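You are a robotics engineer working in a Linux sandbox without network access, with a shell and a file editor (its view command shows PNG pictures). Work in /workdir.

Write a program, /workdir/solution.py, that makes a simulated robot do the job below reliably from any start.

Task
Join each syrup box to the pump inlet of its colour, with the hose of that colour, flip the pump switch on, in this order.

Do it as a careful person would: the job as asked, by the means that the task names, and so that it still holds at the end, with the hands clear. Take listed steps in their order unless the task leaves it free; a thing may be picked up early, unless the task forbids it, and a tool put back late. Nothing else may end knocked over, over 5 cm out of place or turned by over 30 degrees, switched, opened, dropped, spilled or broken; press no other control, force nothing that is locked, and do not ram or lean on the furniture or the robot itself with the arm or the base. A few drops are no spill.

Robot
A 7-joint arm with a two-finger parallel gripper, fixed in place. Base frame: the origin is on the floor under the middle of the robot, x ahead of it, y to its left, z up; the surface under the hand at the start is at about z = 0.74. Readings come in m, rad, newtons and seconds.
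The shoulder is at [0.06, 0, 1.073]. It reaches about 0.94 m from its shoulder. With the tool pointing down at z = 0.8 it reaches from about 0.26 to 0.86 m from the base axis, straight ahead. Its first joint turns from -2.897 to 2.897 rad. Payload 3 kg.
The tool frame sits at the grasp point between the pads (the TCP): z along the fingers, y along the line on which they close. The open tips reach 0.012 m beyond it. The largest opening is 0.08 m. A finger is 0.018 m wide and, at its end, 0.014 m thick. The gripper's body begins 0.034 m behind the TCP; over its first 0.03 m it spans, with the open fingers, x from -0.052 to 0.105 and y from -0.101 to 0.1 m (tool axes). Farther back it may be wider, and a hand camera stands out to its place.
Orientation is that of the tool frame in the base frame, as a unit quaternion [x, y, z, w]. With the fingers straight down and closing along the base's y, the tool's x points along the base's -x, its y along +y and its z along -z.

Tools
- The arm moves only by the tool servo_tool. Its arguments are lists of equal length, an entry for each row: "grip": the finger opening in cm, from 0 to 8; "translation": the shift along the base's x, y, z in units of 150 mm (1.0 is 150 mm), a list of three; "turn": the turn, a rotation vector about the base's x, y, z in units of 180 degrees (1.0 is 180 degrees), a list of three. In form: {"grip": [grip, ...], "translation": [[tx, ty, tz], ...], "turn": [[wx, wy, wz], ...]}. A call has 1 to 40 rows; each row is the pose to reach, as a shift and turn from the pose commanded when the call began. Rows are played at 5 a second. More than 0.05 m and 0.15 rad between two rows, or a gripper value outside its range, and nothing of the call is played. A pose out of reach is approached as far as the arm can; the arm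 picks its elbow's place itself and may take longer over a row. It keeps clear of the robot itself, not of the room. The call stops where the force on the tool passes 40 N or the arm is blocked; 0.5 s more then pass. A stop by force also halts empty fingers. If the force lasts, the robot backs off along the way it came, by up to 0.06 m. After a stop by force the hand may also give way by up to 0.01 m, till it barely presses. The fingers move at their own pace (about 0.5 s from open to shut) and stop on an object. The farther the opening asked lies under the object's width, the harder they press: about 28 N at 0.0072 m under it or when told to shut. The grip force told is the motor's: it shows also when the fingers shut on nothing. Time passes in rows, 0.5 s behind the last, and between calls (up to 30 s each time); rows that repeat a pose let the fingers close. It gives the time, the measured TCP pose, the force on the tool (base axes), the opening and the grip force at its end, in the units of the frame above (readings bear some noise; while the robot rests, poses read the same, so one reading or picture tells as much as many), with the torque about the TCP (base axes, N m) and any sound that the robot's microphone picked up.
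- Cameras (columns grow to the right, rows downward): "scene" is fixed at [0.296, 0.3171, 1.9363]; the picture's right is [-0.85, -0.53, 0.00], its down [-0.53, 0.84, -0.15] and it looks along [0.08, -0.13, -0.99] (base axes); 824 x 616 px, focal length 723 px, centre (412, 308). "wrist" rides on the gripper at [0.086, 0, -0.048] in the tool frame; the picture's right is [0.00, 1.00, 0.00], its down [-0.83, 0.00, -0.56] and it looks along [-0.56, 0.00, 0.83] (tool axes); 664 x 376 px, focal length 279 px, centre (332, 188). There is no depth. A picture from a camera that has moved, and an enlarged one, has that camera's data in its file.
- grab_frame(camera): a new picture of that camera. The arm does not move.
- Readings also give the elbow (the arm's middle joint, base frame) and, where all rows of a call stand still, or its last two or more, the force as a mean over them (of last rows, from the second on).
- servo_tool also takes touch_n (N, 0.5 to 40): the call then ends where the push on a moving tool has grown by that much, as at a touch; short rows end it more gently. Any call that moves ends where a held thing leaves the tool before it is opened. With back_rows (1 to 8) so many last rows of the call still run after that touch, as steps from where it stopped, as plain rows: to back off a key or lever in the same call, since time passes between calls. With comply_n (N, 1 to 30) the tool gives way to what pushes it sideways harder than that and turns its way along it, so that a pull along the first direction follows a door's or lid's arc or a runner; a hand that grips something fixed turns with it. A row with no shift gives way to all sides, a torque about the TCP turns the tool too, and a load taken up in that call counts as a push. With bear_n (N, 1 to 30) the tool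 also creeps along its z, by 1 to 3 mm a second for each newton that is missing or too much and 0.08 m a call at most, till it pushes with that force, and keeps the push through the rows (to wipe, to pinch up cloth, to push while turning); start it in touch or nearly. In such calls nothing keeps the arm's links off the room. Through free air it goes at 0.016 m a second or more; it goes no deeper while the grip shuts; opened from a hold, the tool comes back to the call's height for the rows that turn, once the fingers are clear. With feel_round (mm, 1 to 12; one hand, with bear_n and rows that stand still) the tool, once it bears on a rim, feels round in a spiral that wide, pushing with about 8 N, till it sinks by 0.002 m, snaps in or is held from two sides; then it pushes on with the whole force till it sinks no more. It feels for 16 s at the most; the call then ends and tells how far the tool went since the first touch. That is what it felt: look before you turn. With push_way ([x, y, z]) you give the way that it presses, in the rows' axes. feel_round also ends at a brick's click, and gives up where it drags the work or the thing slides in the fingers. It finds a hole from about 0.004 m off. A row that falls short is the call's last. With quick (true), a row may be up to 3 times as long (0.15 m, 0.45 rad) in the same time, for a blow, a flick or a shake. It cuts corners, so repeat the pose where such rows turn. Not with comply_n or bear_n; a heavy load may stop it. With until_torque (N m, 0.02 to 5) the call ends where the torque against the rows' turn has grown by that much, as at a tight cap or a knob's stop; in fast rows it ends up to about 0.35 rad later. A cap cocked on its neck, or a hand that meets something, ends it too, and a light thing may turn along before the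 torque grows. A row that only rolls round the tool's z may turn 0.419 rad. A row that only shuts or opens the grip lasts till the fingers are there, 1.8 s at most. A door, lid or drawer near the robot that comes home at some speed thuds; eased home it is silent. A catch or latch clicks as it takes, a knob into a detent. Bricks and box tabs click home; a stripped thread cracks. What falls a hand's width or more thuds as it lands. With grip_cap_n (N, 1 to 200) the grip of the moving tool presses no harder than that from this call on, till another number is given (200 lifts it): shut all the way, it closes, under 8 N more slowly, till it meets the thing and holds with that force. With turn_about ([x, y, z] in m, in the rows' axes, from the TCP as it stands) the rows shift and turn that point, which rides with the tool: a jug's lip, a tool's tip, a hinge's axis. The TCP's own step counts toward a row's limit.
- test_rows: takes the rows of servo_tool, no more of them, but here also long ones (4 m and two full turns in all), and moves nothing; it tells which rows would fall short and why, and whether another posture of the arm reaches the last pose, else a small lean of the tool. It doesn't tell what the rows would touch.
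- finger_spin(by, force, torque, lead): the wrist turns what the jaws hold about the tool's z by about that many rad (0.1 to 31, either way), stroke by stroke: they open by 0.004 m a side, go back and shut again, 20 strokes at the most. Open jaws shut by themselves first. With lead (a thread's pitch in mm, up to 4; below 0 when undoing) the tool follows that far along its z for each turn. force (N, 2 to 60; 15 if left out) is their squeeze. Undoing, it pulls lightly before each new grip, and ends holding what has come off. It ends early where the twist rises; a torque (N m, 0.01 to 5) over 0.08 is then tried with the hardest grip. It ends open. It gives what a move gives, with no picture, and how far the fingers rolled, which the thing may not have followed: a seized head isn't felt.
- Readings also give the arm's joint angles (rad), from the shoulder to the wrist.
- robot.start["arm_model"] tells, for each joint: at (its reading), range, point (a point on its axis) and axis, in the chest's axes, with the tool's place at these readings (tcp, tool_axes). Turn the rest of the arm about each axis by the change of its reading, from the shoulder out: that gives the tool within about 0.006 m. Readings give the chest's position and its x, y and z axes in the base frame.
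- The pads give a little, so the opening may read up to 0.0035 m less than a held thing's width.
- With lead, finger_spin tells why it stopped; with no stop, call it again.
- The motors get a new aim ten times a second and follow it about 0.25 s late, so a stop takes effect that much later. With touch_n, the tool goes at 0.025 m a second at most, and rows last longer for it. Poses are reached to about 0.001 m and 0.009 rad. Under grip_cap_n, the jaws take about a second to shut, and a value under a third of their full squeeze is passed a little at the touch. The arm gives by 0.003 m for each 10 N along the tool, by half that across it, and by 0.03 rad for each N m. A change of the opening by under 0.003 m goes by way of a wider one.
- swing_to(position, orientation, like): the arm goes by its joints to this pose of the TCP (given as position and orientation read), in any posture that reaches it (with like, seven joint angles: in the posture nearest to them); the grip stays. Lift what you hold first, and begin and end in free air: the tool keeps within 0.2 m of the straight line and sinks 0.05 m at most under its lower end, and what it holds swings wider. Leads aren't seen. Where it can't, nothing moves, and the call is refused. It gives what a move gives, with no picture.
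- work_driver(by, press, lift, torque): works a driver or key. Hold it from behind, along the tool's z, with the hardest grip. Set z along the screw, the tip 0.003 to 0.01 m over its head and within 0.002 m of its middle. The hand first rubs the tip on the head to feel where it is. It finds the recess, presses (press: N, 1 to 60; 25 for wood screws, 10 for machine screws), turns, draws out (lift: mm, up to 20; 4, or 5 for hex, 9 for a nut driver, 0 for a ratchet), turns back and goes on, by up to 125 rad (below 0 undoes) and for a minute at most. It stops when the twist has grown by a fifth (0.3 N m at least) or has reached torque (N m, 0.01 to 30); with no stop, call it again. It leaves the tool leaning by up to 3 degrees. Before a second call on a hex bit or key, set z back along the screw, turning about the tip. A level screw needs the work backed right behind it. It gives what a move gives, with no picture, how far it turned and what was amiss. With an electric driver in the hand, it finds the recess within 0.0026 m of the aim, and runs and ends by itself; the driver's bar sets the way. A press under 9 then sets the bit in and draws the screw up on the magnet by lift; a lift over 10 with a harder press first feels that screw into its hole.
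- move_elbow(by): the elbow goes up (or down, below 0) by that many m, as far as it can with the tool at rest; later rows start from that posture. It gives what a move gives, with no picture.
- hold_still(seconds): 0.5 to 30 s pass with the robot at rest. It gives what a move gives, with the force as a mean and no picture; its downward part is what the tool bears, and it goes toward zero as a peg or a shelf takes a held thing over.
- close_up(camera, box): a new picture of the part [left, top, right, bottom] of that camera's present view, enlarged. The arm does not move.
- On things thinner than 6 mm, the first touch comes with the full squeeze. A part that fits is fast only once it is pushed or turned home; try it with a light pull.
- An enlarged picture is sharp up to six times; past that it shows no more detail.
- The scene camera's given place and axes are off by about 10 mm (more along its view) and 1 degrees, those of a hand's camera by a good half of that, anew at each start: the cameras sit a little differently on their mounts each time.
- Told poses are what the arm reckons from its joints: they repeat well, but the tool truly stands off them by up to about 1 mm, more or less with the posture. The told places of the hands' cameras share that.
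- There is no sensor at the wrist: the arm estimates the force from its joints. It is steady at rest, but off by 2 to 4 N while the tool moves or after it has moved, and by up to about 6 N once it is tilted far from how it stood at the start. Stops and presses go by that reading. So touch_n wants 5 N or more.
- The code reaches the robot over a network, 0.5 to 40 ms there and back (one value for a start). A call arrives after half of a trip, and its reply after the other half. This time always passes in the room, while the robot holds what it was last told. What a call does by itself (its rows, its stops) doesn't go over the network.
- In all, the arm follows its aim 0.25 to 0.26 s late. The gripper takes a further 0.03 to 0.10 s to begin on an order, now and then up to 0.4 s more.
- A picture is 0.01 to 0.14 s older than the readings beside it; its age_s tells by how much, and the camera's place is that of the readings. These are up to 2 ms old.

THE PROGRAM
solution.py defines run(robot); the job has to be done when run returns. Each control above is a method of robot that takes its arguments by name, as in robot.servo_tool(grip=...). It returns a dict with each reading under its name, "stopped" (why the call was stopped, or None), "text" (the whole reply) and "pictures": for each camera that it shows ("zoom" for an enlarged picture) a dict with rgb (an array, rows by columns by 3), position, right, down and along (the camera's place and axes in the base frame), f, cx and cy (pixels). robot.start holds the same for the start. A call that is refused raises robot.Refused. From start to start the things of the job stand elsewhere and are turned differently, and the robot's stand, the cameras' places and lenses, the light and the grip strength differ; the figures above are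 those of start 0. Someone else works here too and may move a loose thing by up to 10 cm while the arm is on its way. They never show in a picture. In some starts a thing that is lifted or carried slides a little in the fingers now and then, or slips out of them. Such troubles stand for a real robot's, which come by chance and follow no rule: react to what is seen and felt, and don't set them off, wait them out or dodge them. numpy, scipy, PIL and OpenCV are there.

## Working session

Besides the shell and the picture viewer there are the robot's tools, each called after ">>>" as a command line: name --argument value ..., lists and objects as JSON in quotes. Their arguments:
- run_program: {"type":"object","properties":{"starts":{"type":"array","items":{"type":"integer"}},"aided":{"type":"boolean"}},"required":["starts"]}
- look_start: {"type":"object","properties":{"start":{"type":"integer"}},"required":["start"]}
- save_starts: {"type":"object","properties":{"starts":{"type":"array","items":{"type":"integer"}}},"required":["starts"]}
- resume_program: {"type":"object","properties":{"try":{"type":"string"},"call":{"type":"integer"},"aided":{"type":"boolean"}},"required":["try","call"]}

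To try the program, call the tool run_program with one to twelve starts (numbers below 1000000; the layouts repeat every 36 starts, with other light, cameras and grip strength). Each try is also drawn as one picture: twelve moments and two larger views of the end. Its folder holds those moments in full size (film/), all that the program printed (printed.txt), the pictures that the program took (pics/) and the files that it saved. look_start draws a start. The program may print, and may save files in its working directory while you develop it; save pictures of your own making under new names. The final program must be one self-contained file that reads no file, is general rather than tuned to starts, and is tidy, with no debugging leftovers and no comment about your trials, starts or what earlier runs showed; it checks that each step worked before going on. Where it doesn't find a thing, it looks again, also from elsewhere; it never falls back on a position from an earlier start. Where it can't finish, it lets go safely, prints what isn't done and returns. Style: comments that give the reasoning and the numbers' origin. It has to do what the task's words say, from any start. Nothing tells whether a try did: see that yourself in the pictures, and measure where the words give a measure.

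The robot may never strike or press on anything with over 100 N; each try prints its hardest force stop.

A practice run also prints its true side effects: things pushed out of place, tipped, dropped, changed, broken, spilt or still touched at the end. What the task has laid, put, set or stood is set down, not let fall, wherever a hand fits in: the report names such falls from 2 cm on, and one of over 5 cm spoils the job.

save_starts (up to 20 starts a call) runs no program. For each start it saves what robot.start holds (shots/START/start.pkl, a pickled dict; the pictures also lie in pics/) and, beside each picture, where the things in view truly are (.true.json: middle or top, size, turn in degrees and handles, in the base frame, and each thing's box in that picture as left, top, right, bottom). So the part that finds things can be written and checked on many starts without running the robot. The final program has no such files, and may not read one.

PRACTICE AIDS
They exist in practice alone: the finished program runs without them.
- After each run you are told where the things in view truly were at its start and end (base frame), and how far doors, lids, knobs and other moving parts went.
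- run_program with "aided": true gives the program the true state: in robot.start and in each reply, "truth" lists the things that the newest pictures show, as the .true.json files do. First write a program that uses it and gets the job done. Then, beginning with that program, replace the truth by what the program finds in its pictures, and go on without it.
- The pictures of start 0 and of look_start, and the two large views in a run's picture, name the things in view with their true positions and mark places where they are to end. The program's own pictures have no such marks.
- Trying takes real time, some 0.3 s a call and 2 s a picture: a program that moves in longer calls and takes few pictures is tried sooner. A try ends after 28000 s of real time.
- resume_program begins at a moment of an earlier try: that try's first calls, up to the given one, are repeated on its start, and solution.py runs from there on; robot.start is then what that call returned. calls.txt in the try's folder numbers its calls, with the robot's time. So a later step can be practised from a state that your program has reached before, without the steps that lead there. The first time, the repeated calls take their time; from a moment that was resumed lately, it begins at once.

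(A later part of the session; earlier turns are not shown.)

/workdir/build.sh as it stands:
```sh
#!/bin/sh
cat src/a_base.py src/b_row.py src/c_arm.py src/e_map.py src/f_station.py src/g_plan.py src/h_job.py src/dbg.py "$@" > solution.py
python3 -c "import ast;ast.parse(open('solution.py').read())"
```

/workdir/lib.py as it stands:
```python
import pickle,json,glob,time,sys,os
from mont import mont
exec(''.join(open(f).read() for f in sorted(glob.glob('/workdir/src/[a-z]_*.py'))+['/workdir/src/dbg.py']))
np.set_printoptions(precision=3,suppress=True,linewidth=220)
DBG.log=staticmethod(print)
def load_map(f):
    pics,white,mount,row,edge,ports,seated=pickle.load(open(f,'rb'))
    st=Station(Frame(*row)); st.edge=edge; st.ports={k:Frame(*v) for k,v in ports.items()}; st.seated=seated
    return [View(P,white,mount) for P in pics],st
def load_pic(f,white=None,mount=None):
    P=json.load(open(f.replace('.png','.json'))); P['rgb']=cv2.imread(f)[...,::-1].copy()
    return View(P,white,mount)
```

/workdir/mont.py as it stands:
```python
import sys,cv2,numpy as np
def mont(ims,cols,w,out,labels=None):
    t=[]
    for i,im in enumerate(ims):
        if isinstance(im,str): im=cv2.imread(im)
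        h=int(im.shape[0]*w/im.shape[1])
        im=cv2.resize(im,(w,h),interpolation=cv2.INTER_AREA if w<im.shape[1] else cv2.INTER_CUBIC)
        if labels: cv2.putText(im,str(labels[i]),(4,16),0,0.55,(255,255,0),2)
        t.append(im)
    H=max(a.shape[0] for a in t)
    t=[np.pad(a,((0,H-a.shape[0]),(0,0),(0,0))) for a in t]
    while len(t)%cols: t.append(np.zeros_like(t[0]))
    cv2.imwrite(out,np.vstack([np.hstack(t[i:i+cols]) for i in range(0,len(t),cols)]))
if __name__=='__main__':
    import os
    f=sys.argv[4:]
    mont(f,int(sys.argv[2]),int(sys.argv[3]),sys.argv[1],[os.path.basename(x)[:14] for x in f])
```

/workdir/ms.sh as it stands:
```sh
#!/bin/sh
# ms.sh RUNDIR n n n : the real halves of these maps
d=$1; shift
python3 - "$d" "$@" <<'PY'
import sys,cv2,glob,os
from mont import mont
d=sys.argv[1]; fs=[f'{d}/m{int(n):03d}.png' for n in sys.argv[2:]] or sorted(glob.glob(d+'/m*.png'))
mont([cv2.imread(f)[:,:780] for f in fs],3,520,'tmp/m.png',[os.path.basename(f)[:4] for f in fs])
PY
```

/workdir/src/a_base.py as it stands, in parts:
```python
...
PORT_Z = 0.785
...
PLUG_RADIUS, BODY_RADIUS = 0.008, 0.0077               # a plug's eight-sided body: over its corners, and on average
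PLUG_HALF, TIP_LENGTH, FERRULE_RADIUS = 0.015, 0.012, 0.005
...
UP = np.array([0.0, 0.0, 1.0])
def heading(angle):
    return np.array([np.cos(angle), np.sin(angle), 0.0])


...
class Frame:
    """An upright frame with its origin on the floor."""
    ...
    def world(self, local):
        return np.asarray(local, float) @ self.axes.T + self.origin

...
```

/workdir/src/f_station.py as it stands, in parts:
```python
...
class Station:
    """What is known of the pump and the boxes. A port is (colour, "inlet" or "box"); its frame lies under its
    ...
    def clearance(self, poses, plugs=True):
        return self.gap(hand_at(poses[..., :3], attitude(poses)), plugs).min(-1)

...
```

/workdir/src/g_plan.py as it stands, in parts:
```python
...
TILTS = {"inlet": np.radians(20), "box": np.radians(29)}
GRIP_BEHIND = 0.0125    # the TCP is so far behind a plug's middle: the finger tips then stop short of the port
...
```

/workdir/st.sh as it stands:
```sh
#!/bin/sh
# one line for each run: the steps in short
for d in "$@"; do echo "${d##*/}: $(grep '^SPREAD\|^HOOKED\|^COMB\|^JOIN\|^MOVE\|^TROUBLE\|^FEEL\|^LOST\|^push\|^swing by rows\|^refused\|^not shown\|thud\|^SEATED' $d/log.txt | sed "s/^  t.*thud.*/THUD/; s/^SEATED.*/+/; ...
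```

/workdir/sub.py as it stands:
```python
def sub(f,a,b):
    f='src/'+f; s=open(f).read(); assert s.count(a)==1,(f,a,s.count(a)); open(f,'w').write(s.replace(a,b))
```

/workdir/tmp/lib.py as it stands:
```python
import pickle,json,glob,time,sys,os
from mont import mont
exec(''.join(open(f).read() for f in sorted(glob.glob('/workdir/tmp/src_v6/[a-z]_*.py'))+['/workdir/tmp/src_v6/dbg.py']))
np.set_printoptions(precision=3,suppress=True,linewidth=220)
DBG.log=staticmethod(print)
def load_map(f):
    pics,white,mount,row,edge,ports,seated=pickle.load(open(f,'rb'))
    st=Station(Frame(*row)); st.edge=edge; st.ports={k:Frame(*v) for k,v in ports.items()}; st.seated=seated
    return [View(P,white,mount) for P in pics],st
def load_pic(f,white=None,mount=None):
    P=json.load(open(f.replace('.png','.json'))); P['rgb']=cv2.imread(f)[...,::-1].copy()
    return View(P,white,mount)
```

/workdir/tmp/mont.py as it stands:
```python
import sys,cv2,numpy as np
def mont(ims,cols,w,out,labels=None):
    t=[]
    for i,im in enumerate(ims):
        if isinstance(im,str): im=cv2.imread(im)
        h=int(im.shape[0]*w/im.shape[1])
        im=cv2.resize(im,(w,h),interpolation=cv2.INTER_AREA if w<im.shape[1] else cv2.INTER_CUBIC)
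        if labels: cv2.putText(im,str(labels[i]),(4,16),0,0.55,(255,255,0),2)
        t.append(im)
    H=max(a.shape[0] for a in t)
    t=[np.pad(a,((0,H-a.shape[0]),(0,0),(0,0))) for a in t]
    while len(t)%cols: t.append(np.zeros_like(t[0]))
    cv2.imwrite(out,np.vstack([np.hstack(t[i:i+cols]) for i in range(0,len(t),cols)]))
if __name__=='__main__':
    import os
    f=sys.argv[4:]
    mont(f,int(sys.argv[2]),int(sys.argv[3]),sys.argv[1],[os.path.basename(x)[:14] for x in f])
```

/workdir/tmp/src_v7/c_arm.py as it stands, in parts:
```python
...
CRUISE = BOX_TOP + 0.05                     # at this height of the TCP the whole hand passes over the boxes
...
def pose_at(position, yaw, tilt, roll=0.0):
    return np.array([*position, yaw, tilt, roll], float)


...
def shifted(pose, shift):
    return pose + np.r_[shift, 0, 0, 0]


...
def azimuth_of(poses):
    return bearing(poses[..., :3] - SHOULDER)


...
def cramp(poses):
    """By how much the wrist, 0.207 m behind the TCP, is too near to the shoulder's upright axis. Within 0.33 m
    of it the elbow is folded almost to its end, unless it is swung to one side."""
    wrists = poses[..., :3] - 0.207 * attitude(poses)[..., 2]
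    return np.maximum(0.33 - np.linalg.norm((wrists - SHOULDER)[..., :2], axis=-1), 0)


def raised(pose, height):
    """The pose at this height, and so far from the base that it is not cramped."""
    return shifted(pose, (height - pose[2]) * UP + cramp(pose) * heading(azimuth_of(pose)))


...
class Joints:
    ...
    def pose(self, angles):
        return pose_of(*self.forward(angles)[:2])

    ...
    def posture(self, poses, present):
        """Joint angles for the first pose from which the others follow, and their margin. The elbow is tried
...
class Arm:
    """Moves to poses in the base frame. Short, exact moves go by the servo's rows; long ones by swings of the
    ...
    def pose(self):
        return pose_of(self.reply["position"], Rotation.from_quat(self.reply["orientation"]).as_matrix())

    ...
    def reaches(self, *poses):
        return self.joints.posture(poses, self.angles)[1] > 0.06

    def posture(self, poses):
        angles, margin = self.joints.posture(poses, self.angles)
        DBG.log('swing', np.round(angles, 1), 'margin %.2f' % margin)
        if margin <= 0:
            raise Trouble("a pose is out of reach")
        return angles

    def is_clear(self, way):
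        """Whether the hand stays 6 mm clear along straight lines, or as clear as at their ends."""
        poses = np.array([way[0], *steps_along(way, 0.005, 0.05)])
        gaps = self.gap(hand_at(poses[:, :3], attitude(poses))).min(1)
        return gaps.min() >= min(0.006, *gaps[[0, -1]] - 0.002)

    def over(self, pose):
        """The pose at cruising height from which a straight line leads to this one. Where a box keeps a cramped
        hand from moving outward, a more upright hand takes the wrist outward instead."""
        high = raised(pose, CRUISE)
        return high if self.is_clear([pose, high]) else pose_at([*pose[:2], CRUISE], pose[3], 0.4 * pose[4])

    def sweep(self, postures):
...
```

```bash
cd /workdir; ./st.sh runs/020_start39; cat > t_push.py <<'E'
from lib import *
class R: start=pickle.load(open('shots/3/start.pkl','rb'))
arm=Arm(R); J=arm.joints
row=Frame([0.52435,0.30025],-0.0049); st=Station(row); st.edge=-0.24
for c,(u,v,y) in dict(green=(-0.0329,-0.3568,1.6),yellow=(0.0013,-0.1719,0),orange=(0.0013,-0.2619,0),blue=(0,.172,0),brown=(0,.262,0),red=(0,.352,0)).items():
    st.ports[c,'box']=Frame(row.world([u,v,0]),row.yaw+np.radians(y))
arm.gap=st.gap
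q=np.array([1.1,-0.9,-1.1,2.9,-1.1,0.9,0.9])
face=st.ports['green','box']
spot=face.world([0,0.014,PORT_Z+0.047])
touch=pose_at(spot-row.axes@[0.015,0.014,0],row.yaw,np.radians(35)); p=shifted(touch,-0.012*row.axes[:,0]); end=shifted(touch,0.019*row.axes[:,0])
print(p,cramp(p),st.clearance(p))
for h in (0.94,0.97,1.0,1.05):
  for share in (1,0.5,0.25,0):
    for tl in (1,0.4):
      high=shifted(p,(h-p[2])*UP+share*cramp(p)*heading(azimuth_of(p))); high[4]*=tl
      a,m=J.posture([high,p,end],q)
      print(h,share,tl,arm.is_clear([p,high]),np.round(a,1),'%.2f'%m)
# the join at that box after the push
for u in (-0.014,0):
    f=Frame(row.world([u,-0.3568,0]),row.yaw)
    fl=pose_at(f.world([-GRIP_BEHIND-PLUG_HALF,0,PORT_Z+PLUG_RADIUS]),f.yaw,TILTS['box'])
    ps=[shifted(fl,0.052*UP-0.048*row.axes[:,0]),shifted(fl,-0.02*row.axes[:,0]),shifted(fl,0.01*row.axes[:,0])]
    print('join',u,J.posture(ps,q),cramp(ps[0]))
E
python3 t_push.py
```

```text
020_start39: push rows rows 
[ 0.462 -0.056  0.832 -0.005  0.611  0.   ] 0.0410040251961411 0.010043520812569425
0.94 1 1 False [ 1.1 -0.5 -1.5  2.7 -1.8  0.2  1.2] 0.33
0.94 1 0.4 False [ 1.1 -0.9 -1.1  2.9 -1.1  0.9  0.9] -1.00
0.94 0.5 1 False [ 0.9 -0.3 -1.4  2.6 -2.  -0.   1.6] 0.36
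0.94 0.5 0.4 False [ 1.1 -0.9 -1.1  2.9 -1.1  0.9  0.9] -1.00
0.94 0.25 1 True [ 0.8 -0.3 -1.3  2.7 -2.1 -0.   1.7] 0.37
0.94 0.25 0.4 True [ 1.1 -0.9 -1.1  2.9 -1.1  0.9  0.9] -1.00
0.94 0 1 True [ 0.7 -0.3 -1.2  2.7 -2.2 -0.   1.7] 0.34
0.94 0 0.4 True [ 1.1 -0.9 -1.1  2.9 -1.1  0.9  0.9] -1.00
0.97 1 1 False [ 1.1 -0.2 -1.   2.5  2.1 -0.2 -2.2] 0.30
0.97 1 0.4 False [ 1.1 -0.9 -1.1  2.9 -1.1  0.9  0.9] -1.00
0.97 0.5 1 False [ 0.2 -0.2 -0.1  2.8  1.4 -0.1 -1.3] 0.25
0.97 0.5 0.4 False [ 1.1 -0.9 -1.1  2.9 -1.1  0.9  0.9] -1.00
0.97 0.25 1 True [ 0.4 -0.3 -0.9  2.8 -1.5 -0.   1. ] 0.23
0.97 0.25 0.4 True [ 1.1 -0.9 -1.1  2.9 -1.1  0.9  0.9] -1.00
0.97 0 1 True [ 0.4 -0.4 -0.9  2.8 -1.5 -0.   1. ] 0.20
0.97 0 0.4 True [ 1.1 -0.9 -1.1  2.9 -1.1  0.9  0.9] -1.00
1.0 1 1 False [ 1.  -0.2 -1.   2.4  2.6 -0.3 -2.7] 0.25
1.0 1 0.4 False [ 1.1 -0.9 -1.1  2.9 -1.1  0.9  0.9] -1.00
1.0 0.5 1 False [-0.8 -0.5  0.8  2.8  1.4  0.3 -1.2] 0.24
1.0 0.5 0.4 False [ 1.1 -0.9 -1.1  2.9 -1.1  0.9  0.9] -1.00
1.0 0.25 1 True [-0.8 -0.2  0.4  2.6 -2.1 -0.4  1.8] 0.20
1.0 0.25 0.4 True [ 1.1 -0.9 -1.1  2.9 -1.1  0.9  0.9] -1.00
1.0 0 1 True [ 0.7 -0.3 -0.6  2.5  2.5 -0.3 -2.6] 0.22
1.0 0 0.4 True [ 1.1 -0.9 -1.1  2.9 -1.1  0.9  0.9] -1.00
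1.05 1 1 False [-0.6 -0.5  0.5  2.8  0.9  0.3 -0.8] 0.26
1.05 1 0.4 False [ 1.1 -0.9 -1.1  2.9 -1.1  0.9  0.9] -1.00
1.05 0.5 1 True [-0.8 -0.7  0.8  2.8  1.2  0.5 -1. ] 0.25
1.05 0.5 0.4 True [ 1.1 -0.9 -1.1  2.9 -1.1  0.9  0.9] -1.00
1.05 0.25 1 True [ 0.6 -0.8 -0.9  2.8 -1.2  0.5  0.6] 0.21
1.05 0.25 0.4 True [ 1.1 -0.9 -1.1  2.9 -1.1  0.9  0.9] -1.00
1.05 0 1 True [ 0.7 -0.9 -1.   2.8 -1.2  0.6  0.7] 0.19
1.05 0 0.4 True [ 1.1 -0.9 -1.1  2.9 -1.1  0.9  0.9] -1.00
join -0.014 (array([ 0.547,  0.1  , -0.575,  2.644,  2.59 ,  0.11 , -2.584]), np.float64(0.2721597765536381)) 0.05163916979696698
join 0 (array([ 0.508,  0.13 , -0.522,  2.608,  2.542,  0.105, -2.518]), np.float64(0.2990018744094516)) 0.03789514723147275
```

```bash
cd /workdir; python3 - <<'E'
from sub import sub
sub('c_arm.py','''        hand from moving outward, a more upright hand takes the wrist outward instead."""
        high = raised(pose, CRUISE)
        return high if self.is_clear([pose, high]) else pose_at([*pose[:2], CRUISE], pose[3], 0.4 * pose[4])
''','''        hand from moving outward, it stays right above, and is more upright there if the joints can follow that."""
        high, above = raised(pose, CRUISE), shifted(pose, (CRUISE - pose[2]) * UP)
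        if self.is_clear([pose, high]):
            return high
        upright = pose_at(above[:3], pose[3], 0.4 * pose[4])
        return upright if self.reaches(upright, pose) else above
''')
E
./build.sh; cat >> t_push.py <<'E'
arm.reply=dict(arm.reply); arm.reply['joint angles']=q
print(arm.over(p),J.posture([arm.over(p),p,end],q))
E
python3 t_push.py | tail -1
```

```text
[ 0.462 -0.056  0.94  -0.005  0.611  0.   ] (array([ 0.728, -0.258, -1.158,  2.67 , -2.204, -0.039,  1.734]), np.float64(0.3412509307929217))
```

>>> run_program --starts '[147,81,48,49,52,53,55,57]'

```text
start 147: the program ran to its end; ended at 1096 s after 745 calls; force stops 1, the hardest at 40 N; side effects: none; picture: runs/035_start147/film.png
truly, at the start (base frame, m): brown hose middle [0.335, 0.542, 0.744]; brown hose plug middle [0.339, 0.722, 0.748], turned -1.0 degrees; brown hose plug middle [0.329, 0.364, 0.748], turned 175.0 degrees; orange hose middle [0.441, 0.097, 0.746]; orange hose plug middle [0.457, 0.274, 0.748], turned -6.0 degrees; orange hose plug middle [0.442, -0.08, 0.748], turned 180.0 degrees; red hose middle [0.423, 0.51, 0.744]; red hose plug middle [0.416, 0.689, 0.748], turned 9.0 degrees; red hose plug middle [0.406, 0.331, 0.748], turned 169.0 degrees; green hose middle [0.344, 0.054, 0.744]; green hose plug middle [0.354, 0.232, 0.748], turned -2.0 degrees; green hose plug middle [0.341, -0.124, 0.748], turned 178.0 degrees; blue hose middle [0.481, 0.512, 0.744]; blue hose plug middle [0.474, 0.69, 0.748], turned 3.0 degrees; blue hose plug middle [0.495, 0.335, 0.748], turned -177.0 degrees; yellow hose middle [0.411, 0.055, 0.746]
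truly, at the end (base frame, m): brown hose middle [0.43, 0.441, 0.775]; brown hose plug middle [0.512, 0.562, 0.785], turned -89.0 degrees; brown hose plug middle [0.513, 0.32, 0.785], turned -91.0 degrees; orange hose middle [0.43, 0.157, 0.775]; orange hose plug middle [0.513, 0.279, 0.785], turned -88.0 degrees; orange hose plug middle [0.512, 0.038, 0.785], turned -90.0 degrees; red hose middle [0.435, 0.527, 0.769]; red hose plug middle [0.513, 0.652, 0.784], turned -89.0 degrees; red hose plug middle [0.513, 0.401, 0.785], turned -92.0 degrees; green hose middle [0.455, 0.073, 0.776]; green hose plug middle [0.513, 0.2, 0.785], turned -89.0 degrees; green hose plug middle [0.501, -0.056, 0.785], turned -92.0 degrees; blue hose middle [0.411, 0.417, 0.769]; blue hose plug middle [0.513, 0.472, 0.784], turned -90.0 degrees; blue hose plug middle [0.513, 0.36, 0.785], turned -91.0 degrees; yellow hose middle [0.411, 0.182, 0.77]
All six hoses are joined and the pump is on.
{'snap': 12, 'click': 1}

start 81: the program ran to its end; ended at 906 s after 609 calls; force stops 0; side effects: none; picture: runs/035_start81/film.png
truly, at the start (base frame, m): brown hose middle [0.041, 0.55, 0.744]; brown hose plug middle [-0.088, 0.673, 0.748], turned 48.0 degrees; brown hose plug middle [0.175, 0.433, 0.748], turned -132.0 degrees; orange hose middle [0.452, 0.339, 0.744]; orange hose plug middle [0.318, 0.457, 0.748], turned 49.0 degrees; orange hose plug middle [0.589, 0.226, 0.748], turned -131.0 degrees; red hose middle [0.082, 0.596, 0.744]; red hose plug middle [-0.047, 0.718, 0.748], turned 48.0 degrees; red hose plug middle [0.216, 0.479, 0.748], turned -132.0 degrees; green hose middle [0.364, 0.242, 0.744]; green hose plug middle [0.248, 0.377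, 0.748], turned 42.0 degrees; green hose plug middle [0.485, 0.112, 0.748], turned -138.0 degrees; blue hose middle [0.154, 0.658, 0.744]; blue hose plug middle [0.03, 0.787, 0.748], turned 45.0 degrees; blue hose plug middle [0.281, 0.535, 0.748], turned -135.0 degrees; yellow hose middle [0.417, 0.264, 0.744]
truly, at the end (base frame, m): brown hose middle [0.169, 0.582, 0.778]; brown hose plug middle [0.142, 0.725, 0.785], turned -45.0 degrees; brown hose plug middle [0.313, 0.554, 0.785], turned -46.0 degrees; orange hose middle [0.369, 0.383, 0.775]; orange hose plug middle [0.341, 0.524, 0.785], turned -43.0 degrees; orange hose plug middle [0.512, 0.355, 0.785], turned -46.0 degrees; red hose middle [0.105, 0.639, 0.774]; red hose plug middle [0.058, 0.78, 0.785], turned -42.0 degrees; red hose plug middle [0.256, 0.611, 0.785], turned -47.0 degrees; green hose middle [0.432, 0.34, 0.766]; green hose plug middle [0.397, 0.468, 0.784], turned -46.0 degrees; green hose plug middle [0.575, 0.291, 0.785], turned -48.0 degrees; blue hose middle [0.174, 0.549, 0.764]; blue hose plug middle [0.205, 0.66, 0.785], turned -45.0 degrees; blue hose plug middle [0.285, 0.582, 0.785], turned -45.0 degrees; yellow hose middle [0.37, 0.371, 0.772]
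All six hoses are joined and the pump is on.
{'snap': 12, 'click': 1}

start 48: the program ran to its end; ended at 1042 s after 717 calls; force stops 0; side effects: none; picture: runs/035_start48/film.png
truly, at the start (base frame, m): brown hose middle [0.425, 0.359, 0.744]; brown hose plug middle [0.428, 0.537, 0.748], turned 0.0 degrees; brown hose plug middle [0.429, 0.181, 0.748], turned -180.0 degrees; orange hose middle [0.587, -0.121, 0.744]; orange hose plug middle [0.585, 0.057, 0.748], turned 2.0 degrees; orange hose plug middle [0.595, -0.299, 0.748], turned -178.0 degrees; red hose middle [0.512, 0.379, 0.744]; red hose plug middle [0.51, 0.557, 0.748], turned 2.0 degrees; red hose plug middle [0.522, 0.201, 0.748], turned -178.0 degrees; green hose middle [0.443, -0.036, 0.746]; green hose plug middle [0.465, 0.141, 0.748], turned -7.0 degrees; green hose plug middle [0.43, -0.214, 0.748], turned 176.0 degrees; blue hose middle [0.56, 0.377, 0.744]; blue hose plug middle [0.557, 0.556, 0.748], turned 2.0 degrees; blue hose plug middle [0.571, 0.2, 0.748], turned -178.0 degrees; yellow hose middle [0.467, -0.1, 0.745]
truly, at the end (base frame, m): brown hose middle [0.53, 0.29, 0.776]; brown hose plug middle [0.612, 0.412, 0.785], turned -89.0 degrees; brown hose plug middle [0.613, 0.17, 0.785], turned -91.0 degrees; orange hose middle [0.531, 0.008, 0.775]; orange hose plug middle [0.613, 0.129, 0.785], turned -88.0 degrees; orange hose plug middle [0.612, -0.112, 0.784], turned -90.0 degrees; red hose middle [0.534, 0.376, 0.771]; red hose plug middle [0.613, 0.501, 0.785], turned -88.0 degrees; red hose plug middle [0.613, 0.251, 0.785], turned -92.0 degrees; green hose middle [0.557, -0.075, 0.777]; green hose plug middle [0.613, 0.05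, 0.785], turned -89.0 degrees; green hose plug middle [0.612, -0.201, 0.785], turned -92.0 degrees; blue hose middle [0.511, 0.268, 0.767]; blue hose plug middle [0.613, 0.322, 0.785], turned -89.0 degrees; blue hose plug middle [0.612, 0.21, 0.785], turned -91.0 degrees; yellow hose middle [0.51, 0.033, 0.77]
All six hoses are joined and the pump is on.
{'snap': 12, 'click': 1}

start 49: the program ran to its end; ended at 1068 s after 735 calls; force stops 0; side effects: none; picture: runs/035_start49/film.png
truly, at the start (base frame, m): brown hose middle [0.5, 0.416, 0.744]; brown hose plug middle [0.51, 0.595, 0.748], turned -1.0 degrees; brown hose plug middle [0.504, 0.239, 0.748], turned 179.0 degrees; orange hose middle [0.642, -0.073, 0.744]; orange hose plug middle [0.64, 0.105, 0.748], turned 2.0 degrees; orange hose plug middle [0.651, -0.251, 0.748], turned -178.0 degrees; red hose middle [0.568, 0.445, 0.744]; red hose plug middle [0.569, 0.623, 0.748], turned 1.0 degrees; red hose plug middle [0.574, 0.267, 0.748], turned -179.0 degrees; green hose middle [0.489, -0.037, 0.744]; green hose plug middle [0.511, 0.14, 0.748], turned -6.0 degrees; green hose plug middle [0.475, -0.214, 0.748], turned 174.0 degrees; blue hose middle [0.499, 0.342, 0.749]; blue hose plug middle [0.526, 0.523, 0.748], turned 6.0 degrees; blue hose plug middle [0.56, 0.169, 0.748], turned -174.0 degrees; yellow hose middle [0.549, -0.114, 0.744]
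truly, at the end (base frame, m): brown hose middle [0.579, 0.291, 0.78]; brown hose plug middle [0.663, 0.412, 0.785], turned -89.0 degrees; brown hose plug middle [0.663, 0.171, 0.785], turned -92.0 degrees; orange hose middle [0.58, 0.007, 0.781]; orange hose plug middle [0.662, 0.129, 0.785], turned -88.0 degrees; orange hose plug middle [0.663, -0.112, 0.785], turned -90.0 degrees; red hose middle [0.584, 0.376, 0.77]; red hose plug middle [0.662, 0.501, 0.785], turned -88.0 degrees; red hose plug middle [0.663, 0.251, 0.785], turned -92.0 degrees; green hose middle [0.608, -0.077, 0.782]; green hose plug middle [0.662, 0.049, 0.785], turned -89.0 degrees; green hose plug middle [0.662, -0.201, 0.785], turned -92.0 degrees; blue hose middle [0.561, 0.287, 0.77]; blue hose plug middle [0.662, 0.322, 0.784], turned -90.0 degrees; blue hose plug middle [0.662, 0.211, 0.785], turned -91.0 degrees; yellow hose middle [0.561, 0.035, 0.764]
All six hoses are joined and the pump is on.
{'snap': 12, 'thud': 1, 'click': 1}

start 52: the program ran to its end; ended at 940 s after 651 calls; force stops 0; side effects: none; picture: runs/035_start52/film.png
truly, at the start (base frame, m): brown hose middle [0.386, 0.482, 0.744]; brown hose plug middle [0.376, 0.659, 0.748], turned 4.0 degrees; brown hose plug middle [0.403, 0.304, 0.748], turned -176.0 degrees; orange hose middle [0.495, -0.021, 0.744]; orange hose plug middle [0.495, 0.158, 0.748], turned 1.0 degrees; orange hose plug middle [0.502, -0.198, 0.748], turned -179.0 degrees; red hose middle [0.438, 0.513, 0.744]; red hose plug middle [0.435, 0.691, 0.748], turned 2.0 degrees; red hose plug middle [0.447, 0.336, 0.748], turned -178.0 degrees; green hose middle [0.366, -0.007, 0.744]; green hose plug middle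 [0.367, 0.172, 0.748], turned 1.0 degrees; green hose plug middle [0.372, -0.184, 0.748], turned -179.0 degrees; blue hose middle [0.513, 0.441, 0.744]; blue hose plug middle [0.488, 0.618, 0.748], turned 9.0 degrees; blue hose plug middle [0.543, 0.266, 0.748], turned -171.0 degrees; yellow hose middle [0.427, 0.008, 0.744]
truly, at the end (base frame, m): brown hose middle [0.48, 0.391, 0.777]; brown hose plug middle [0.562, 0.512, 0.785], turned -89.0 degrees; brown hose plug middle [0.563, 0.27, 0.785], turned -91.0 degrees; orange hose middle [0.481, 0.108, 0.775]; orange hose plug middle [0.562, 0.229, 0.785], turned -88.0 degrees; orange hose plug middle [0.562, -0.011, 0.785], turned -92.0 degrees; red hose middle [0.477, 0.472, 0.77]; red hose plug middle [0.55, 0.601, 0.785], turned -80.0 degrees; red hose plug middle [0.562, 0.351, 0.785], turned -92.0 degrees; green hose middle [0.492, 0.035, 0.766]; green hose plug middle [0.563, 0.15, 0.785], turned -90.0 degrees; green hose plug middle [0.545, -0.108, 0.785], turned -101.0 degrees; blue hose middle [0.461, 0.366, 0.766]; blue hose plug middle [0.563, 0.422, 0.785], turned -90.0 degrees; blue hose plug middle [0.562, 0.31, 0.785], turned -91.0 degrees; yellow hose middle [0.471, 0.104, 0.774]
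All six hoses are joined and the pump is on.
{'snap': 12, 'click': 1}

start 53: the program ran to its end; ended at 1534 s after 1084 calls; force stops 0; side effects: none; picture: runs/035_start53/film.png
truly, at the start (base frame, m): brown hose middle [0.474, -0.056, 0.744]; brown hose plug middle [0.612, 0.056, 0.748], turned -50.0 degrees; brown hose plug middle [0.34, -0.173, 0.748], turned 130.0 degrees; orange hose middle [0.276, -0.453, 0.744]; orange hose plug middle [0.422, -0.35, 0.748], turned -54.0 degrees; orange hose plug middle [0.135, -0.561, 0.748], turned 126.0 degrees; red hose middle [0.662, -0.041, 0.744]; red hose plug middle [0.827, 0.029, 0.748], turned -63.0 degrees; red hose plug middle [0.51, -0.134, 0.748], turned 117.0 degrees; green hose middle [0.189, -0.38, 0.744]; green hose plug middle [0.327, -0.268, 0.748], turned -50.0 degrees; green hose plug middle [0.055, -0.498, 0.748], turned 130.0 degrees; blue hose middle [0.586, -0.147, 0.744]; blue hose plug middle [0.726, -0.036, 0.748], turned -51.0 degrees; blue hose plug middle [0.451, -0.264, 0.748], turned 130.0 degrees; yellow hose middle [0.239, -0.401, 0.744]
truly, at the end (base frame, m): brown hose middle [0.544, -0.134, 0.779]; brown hose plug middle [0.689, -0.106, 0.784], turned -134.0 degrees; brown hose plug middle [0.518, -0.277, 0.785], turned -136.0 degrees; orange hose middle [0.349, -0.335, 0.783]; orange hose plug middle [0.49, -0.306, 0.785], turned -134.0 degrees; orange hose plug middle [0.319, -0.476, 0.785], turned -137.0 degrees; red hose middle [0.61, -0.074, 0.772]; red hose plug middle [0.753, -0.043, 0.785], turned -133.0 degrees; red hose plug middle [0.575, -0.22, 0.785], turned -137.0 degrees; green hose middle [0.292, -0.393, 0.777]; green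 hose plug middle [0.432, -0.362, 0.785], turned -133.0 degrees; green hose plug middle [0.244, -0.538, 0.785], turned -143.0 degrees; blue hose middle [0.519, -0.131, 0.775]; blue hose plug middle [0.624, -0.169, 0.785], turned -134.0 degrees; blue hose plug middle [0.546, -0.248, 0.785], turned -136.0 degrees; yellow hose middle [0.347, -0.306, 0.781]
All six hoses are joined and the pump is on.
{'snap': 12, 'thud': 2, 'click': 1}

start 55: the program ran to its end; ended at 1249 s after 885 calls; force stops 0; side effects: none; picture: runs/035_start55/film.png
truly, at the start (base frame, m): brown hose middle [0.404, 0.335, 0.744]; brown hose plug middle [0.393, 0.513, 0.748], turned 5.0 degrees; brown hose plug middle [0.422, 0.158, 0.748], turned -175.0 degrees; orange hose middle [0.524, -0.181, 0.744]; orange hose plug middle [0.513, -0.004, 0.748], turned 8.0 degrees; orange hose plug middle [0.562, -0.357, 0.748], turned -172.0 degrees; red hose middle [0.454, 0.339, 0.744]; red hose plug middle [0.45, 0.516, 0.748], turned 2.0 degrees; red hose plug middle [0.465, 0.161, 0.748], turned -177.0 degrees; green hose middle [0.375, -0.157, 0.744]; green hose plug middle [0.363, 0.021, 0.748], turned 5.0 degrees; green hose plug middle [0.395, -0.334, 0.748], turned -175.0 degrees; blue hose middle [0.52, 0.271, 0.744]; blue hose plug middle [0.506, 0.449, 0.748], turned 6.0 degrees; blue hose plug middle [0.541, 0.094, 0.748], turned -174.0 degrees; yellow hose middle [0.457, -0.178, 0.744]
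truly, at the end (base frame, m): brown hose middle [0.48, 0.242, 0.775]; brown hose plug middle [0.562, 0.362, 0.785], turned -88.0 degrees; brown hose plug middle [0.561, 0.121, 0.785], turned -92.0 degrees; orange hose middle [0.477, -0.044, 0.78]; orange hose plug middle [0.561, 0.079, 0.785], turned -88.0 degrees; orange hose plug middle [0.563, -0.162, 0.785], turned -91.0 degrees; red hose middle [0.484, 0.326, 0.772]; red hose plug middle [0.562, 0.452, 0.785], turned -89.0 degrees; red hose plug middle [0.562, 0.201, 0.785], turned -92.0 degrees; green hose middle [0.49, -0.107, 0.766]; green hose plug middle [0.563, 0.0, 0.784], turned -91.0 degrees; green hose plug middle [0.547, -0.245, 0.785], turned -99.0 degrees; blue hose middle [0.46, 0.216, 0.772]; blue hose plug middle [0.562, 0.272, 0.785], turned -90.0 degrees; blue hose plug middle [0.563, 0.16, 0.785], turned -90.0 degrees; yellow hose middle [0.467, -0.045, 0.774]
All six hoses are joined and the pump is on.
{'snap': 12, 'click': 1}

start 57: the program ran to its end; ended at 2435 s after 1672 calls; force stops 0; side effects: none; picture: runs/035_start57/film.png
truly, at the start (base frame, m): brown hose middle [0.458, 0.396, 0.747]; brown hose plug middle [0.468, 0.574, 0.748], turned -2.0 degrees; brown hose plug middle [0.457, 0.218, 0.748], turned 179.0 degrees; orange hose middle [0.59, -0.135, 0.744]; orange hose plug middle [0.57, 0.045, 0.748], turned 16.0 degrees; orange hose plug middle [0.666, -0.298, 0.748], turned -164.0 degrees; red hose middle [0.413, 0.315, 0.745]; red hose plug middle [0.422, 0.492, 0.749], turned -1.0 degrees; red hose plug middle [0.41, 0.137, 0.748], turned 178.0 degrees; green hose middle [0.468, -0.151, 0.744]; green hose plug middle [0.469,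 0.028, 0.748], turned 1.0 degrees; green hose plug middle [0.474, -0.328, 0.748], turned -179.0 degrees; blue hose middle [0.593, 0.395, 0.744]; blue hose plug middle [0.597, 0.573, 0.748], turned 0.0 degrees; blue hose plug middle [0.596, 0.217, 0.748], turned 180.0 degrees; yellow hose middle [0.472, 0.008, 0.746]
truly, at the end (base frame, m): brown hose middle [0.371, 0.611, 0.652]; brown hose plug middle [0.353, 0.62, 0.474], turned -173.0 degrees; brown hose plug middle [0.492, 0.61, 0.76], turned -26.0 degrees; orange hose middle [0.529, -0.001, 0.775]; orange hose plug middle [0.613, 0.129, 0.785], turned -88.0 degrees; orange hose plug middle [0.612, -0.111, 0.785], turned -92.0 degrees; red hose middle [0.529, 0.374, 0.777]; red hose plug middle [0.612, 0.501, 0.785], turned -88.0 degrees; red hose plug middle [0.612, 0.251, 0.785], turned -92.0 degrees; green hose middle [0.534, -0.077, 0.772]; green hose plug middle [0.612, 0.049, 0.785], turned -88.0 degrees; green hose plug middle [0.613, -0.202, 0.785], turned -91.0 degrees; blue hose middle [0.523, 0.294, 0.776]; blue hose plug middle [0.613, 0.322, 0.785], turned -91.0 degrees; blue hose plug middle [0.612, 0.211, 0.785], turned -92.0 degrees; yellow hose middle [0.506, 0.035, 0.776]
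Stopped: not all plugs could be joined
Not done: the brown hose at its inlet, the brown hose at its box, the pump switch
{'snap': 11, 'pop': 1}
```

```bash
cd /workdir; ./st.sh runs/035_start*; ls runs/035_start57/m*.png | sed 's/.*\/m//; s/.png//' | tr '\n' ' '
```

```text
035_start147: push push Jgre.i+ Jbro.i+ mred.i Jred.i+ mblu.i mblu.i Jblu.i FEEL [the plug did not latch] Jblu.i+ myel.i Jyel.i+ mora.i spread spread mora.i Jora.i+ mora.b Jgre.b+ Jora.b+ myel.b [the hose was held back] rows myel.b Jyel.b+ Jred.b+ mblu.b Jblu.b+ mbro.b Jbro.b+ 
035_start48: Jyel.i+ Jgre.i+ Jbro.i+ mred.i Jred.i+ mblu.i Jblu.i+ mora.i Jora.i+ mora.b [the fingers did not close on the hose alone] mora.b spread spread spread [down on sth] mora.b Jyel.b [the plug is not where it was seen] Jgre.b spread+ mora.b Jora.b+ myel.b Jyel.b+ mblu.b mblu.b mred.b Jred.b FEEL+ mblu.b Jblu.b+ mbro.b Jbro.b+ 
035_start49: Jgre.i+ Jblu.i+ Jbro.i+ mred.i Jred.i+ myel.i Jyel.i+ mora.i mora.i Jora.i+ Jyel.b+ mora.b [the hose was held back] mora.b mgre.b Jgre.b+ Jora.b FEEL [the plug did not latch] mora.b Jora.b+ mred.b Jred.b+ mbro.b spread spread spread [down on sth] mbro.b THUD mblu.b Jblu.b+ mbro.b Jbro.b+ 
035_start52: Jgre.i+ Jbro.i+ Jred.i+ mblu.i Jblu.i+ myel.i Jyel.i+ mora.i Jora.i+ mora.b mora.b spread spread mora.b Jora.b+ mgre.b spread spread Jgre.b+ Jyel.b+ mred.b Jred.b+ mblu.b Jblu.b+ mbro.b Jbro.b+ 
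035_start53: Jbro.i+ mred.i Jred.i+ mblu.i Jblu.i+ mgre.i Jgre.i+ myel.i Jyel.i+ mora.i mora.i Jora.i+ mora.b mora.b spread spread spread [down on sth] Jora.b+ myel.b [the hose was held back] mgre.b HOOKED HOOKED mgre.b spread spread spread [down on sth] mgre.b spread THUD mgre.b Jgre.b+ myel.b mblu.b spread spread spread [down on sth] mblu.b spread spread spread [down on sth] mblu.b mred.b spread spread spread [down on sth] mred.b spread spread spread [down on sth] mbro.b THUD mbro.b spread spread spread [down on sth] mbro.b spread spread Jbro.b+ mblu.b myel.b HOOKED myel.b Jyel.b+ Jblu.b+ mred.b Jred.b+ 
035_start55: Jgre.i+ Jbro.i+ mred.i Jred.i+ mblu.i Jblu.i+ myel.i Jyel.i+ mora.i Jora.i refused+ mora.b refused rows spread spread spread [down on sth] mora.b spread spread spread [down on sth] mora.b mgre.b Jgre.b FEEL [the plug did not latch] mgre.b Jgre.b push+ mora.b [the fingers did not close on the hose alone] mora.b Jyel.b [the plug is not where it was seen] mbro.b Jbro.b+ mblu.b mblu.b Jblu.b+ Jred.b+ Jyel.b+ mora.b HOOKED HOOKED mora.b Jora.b+ 
035_start57: Jgre.i+ mbro.i Jbro.i+ mred.i mred.i Jred.i+ mblu.i mblu.i spread Jblu.i+ myel.i Jyel.i+ mora.i mora.i Jora.i+ mora.b spread spread spread [down on sth] mora.b Jora.b+ myel.b Jyel.b+ mgre.b Jgre.b+ mred.b spread spread [the hose was held back] mblu.b Jblu.b+ mred.b [the hose was held back] mred.b [the hose was held back] mred.b [the hose was held back] mred.b [the hose was held back] mred.b [the hose was held back] mbro.b spread mred.b [the hose was held back] not shown ('brown', 'inlet') LOST ('brown', 'inlet') mbro.i Jbro.i [the plug lies too steeply] Jbro.i [the plug lies too steeply] mbro.i Jbro.i [the plug lies too steeply] mbro.i Jbro.b [the plug lies too steeply] Jbro.b [the plug lies too steeply] mbro.b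 mbro.b Jbro.b [the plug lies too steeply] Jbro.b [the plug lies too steeply] mbro.b mbro.b Jbro.b [the plug lies too steeply] mbro.b mred.b Jred.b+ mbro.b mbro.i Jbro.b [the plug lies too steeply] mbro.b mbro.b mbro.b mbro.i mbro.b Jbro.b [the plug lies too steeply] Jbro.b [the plug lies too steeply] mbro.b mbro.i mbro.i Jbro.i [the plug lies too steeply] mbro.i mbro.b Jbro.i [the plug lies too steeply] mbro.i Jbro.i [the plug lies too steeply] mbro.i Jbro.b [the plug lies too steeply] mbro.b mbro.b mbro.b Jbro.i [the plug lies too steeply] mbro.i mbro.i 
035_start81: Jgre.i+ Jbro.i+ mred.i Jred.i+ mblu.i Jblu.i+ myel.i Jyel.i+ mora.i Jora.i+ mora.b mgre.b Jgre.b+ mora.b Jora.b+ myel.b Jyel.b+ Jblu.b+ mred.b Jred.b+ mbro.b Jbro.b+ 
000 004 005 008 012 015 018 022 025 029 033 036 040 043 046 050 054 057 061 064 068 071 075 080 083 087 090 093 096 099 102 106 109 110 111 114 116 118 121 123 126 128 130 133 136 138 140 143 146 148 151 154 158 159 160 161 162 165 166 167 168 171 173 176 179 182 183 186 189 191 193 196 199 202 204 207 210 211 212 214 217 219 222 224 227 230 233 235 238 241 242 243 
```

```bash
cd /workdir; ./st.sh runs/031_start{43,50,56,58,65,72} runs/026_start{102,51,54,47} | sed 's/.*Jora.i[+ ]/... /' ; ./ms.sh runs/035_start57 68 71 75 80 83 87 90 93 102 106 109 111 114 116 121 126 128 133
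```

```text
...  mgre.b spread spread spread [down on sth] mgre.b spread spread spread [down on sth] mgre.b Jgre.b+ myel.b [the fingers did not close on the hose alone] myel.b spread spread spread [down on sth] myel.b myel.b Jyel.b+ mora.b mred.b spread spread spread [down on sth] mblu.b Jblu.b+ mred.b Jred.b+ mbro.b Jbro.b+ Jora.b+ 
...  mgre.b spread spread Jgre.b+ Jyel.b+ mora.b Jora.b+ mbro.b Jbro.b+ mred.b [the hose was held back] mred.b [the hose was held back] mblu.b THUD mblu.b THUD mred.b spread spread spread [down on sth] mblu.b Jblu.b+ mred.b Jred.b+ 
...  Jyel.b+ mgre.b [the hose was held back] mgre.b Jgre.b+ Jora.b rows+ mbro.b Jbro.b+ mred.b [the hose was held back] mred.b [the hose was held back] mred.b mred.b Jred.b+ Jblu.b+ 
...  mgre.b spread [the fingers did not close on the hose alone] mgre.b Jgre.b+ myel.b Jyel.b+ mora.b Jora.b+ mred.b Jblu.b+ Jred.b+ mbro.b Jbro.b+ 
...  mgre.b Jgre.b rows+ myel.b Jyel.b+ mora.b Jora.b+ mbro.b Jbro.b+ mred.b Jblu.b+ refused mred.b Jred.b+ 
...  mgre.b spread spread spread [down on sth] mora.b Jora.b+ mgre.b spread spread spread [down on sth] myel.b [a pose is out of reach] myel.b mgre.b spread spread Jgre.b+ myel.b Jyel.b+ mred.b spread spread spread [down on sth] mbro.b Jbro.b+ mred.b spread spread spread [down on sth] mblu.b Jblu.b+ mred.b mred.b mred.b Jred.b+ 
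...  myel.i Jyel.i+ Jora.b+ mgre.b Jgre.b+ myel.b Jyel.b+ mbro.b Jbro.b+ mred.b Jred.b+ Jblu.b+ 
...  mora.b THUD mgre.b [the hose was held back] mora.b Jora.b rows+ mgre.b spread spread Jgre.b+ myel.b refused Jyel.b+ mred.b Jblu.b+ mred.b Jred.b+ mbro.i Jbro.i+ 
...  Jyel.b+ mgre.b spread spread spread [down on sth] mgre.b spread Jgre.b+ mora.b Jora.b+ mred.b mbro.b Jbro.b+ mred.b [the fingers did not close on the hose alone] mred.b [the hose was held back] mblu.b mred.b Jred.b+ Jblu.b FEEL+ 
...  Jyel.b+ mgre.b spread spread spread [down on sth] mgre.b spread spread Jgre.b+ mora.b Jora.b rows+ mbro.b Jbro.b+ mred.b [the hose was held back] mblu.b spread spread spread [down on sth] mred.b THUD Jred.b+ mblu.b Jblu.b+ 
```

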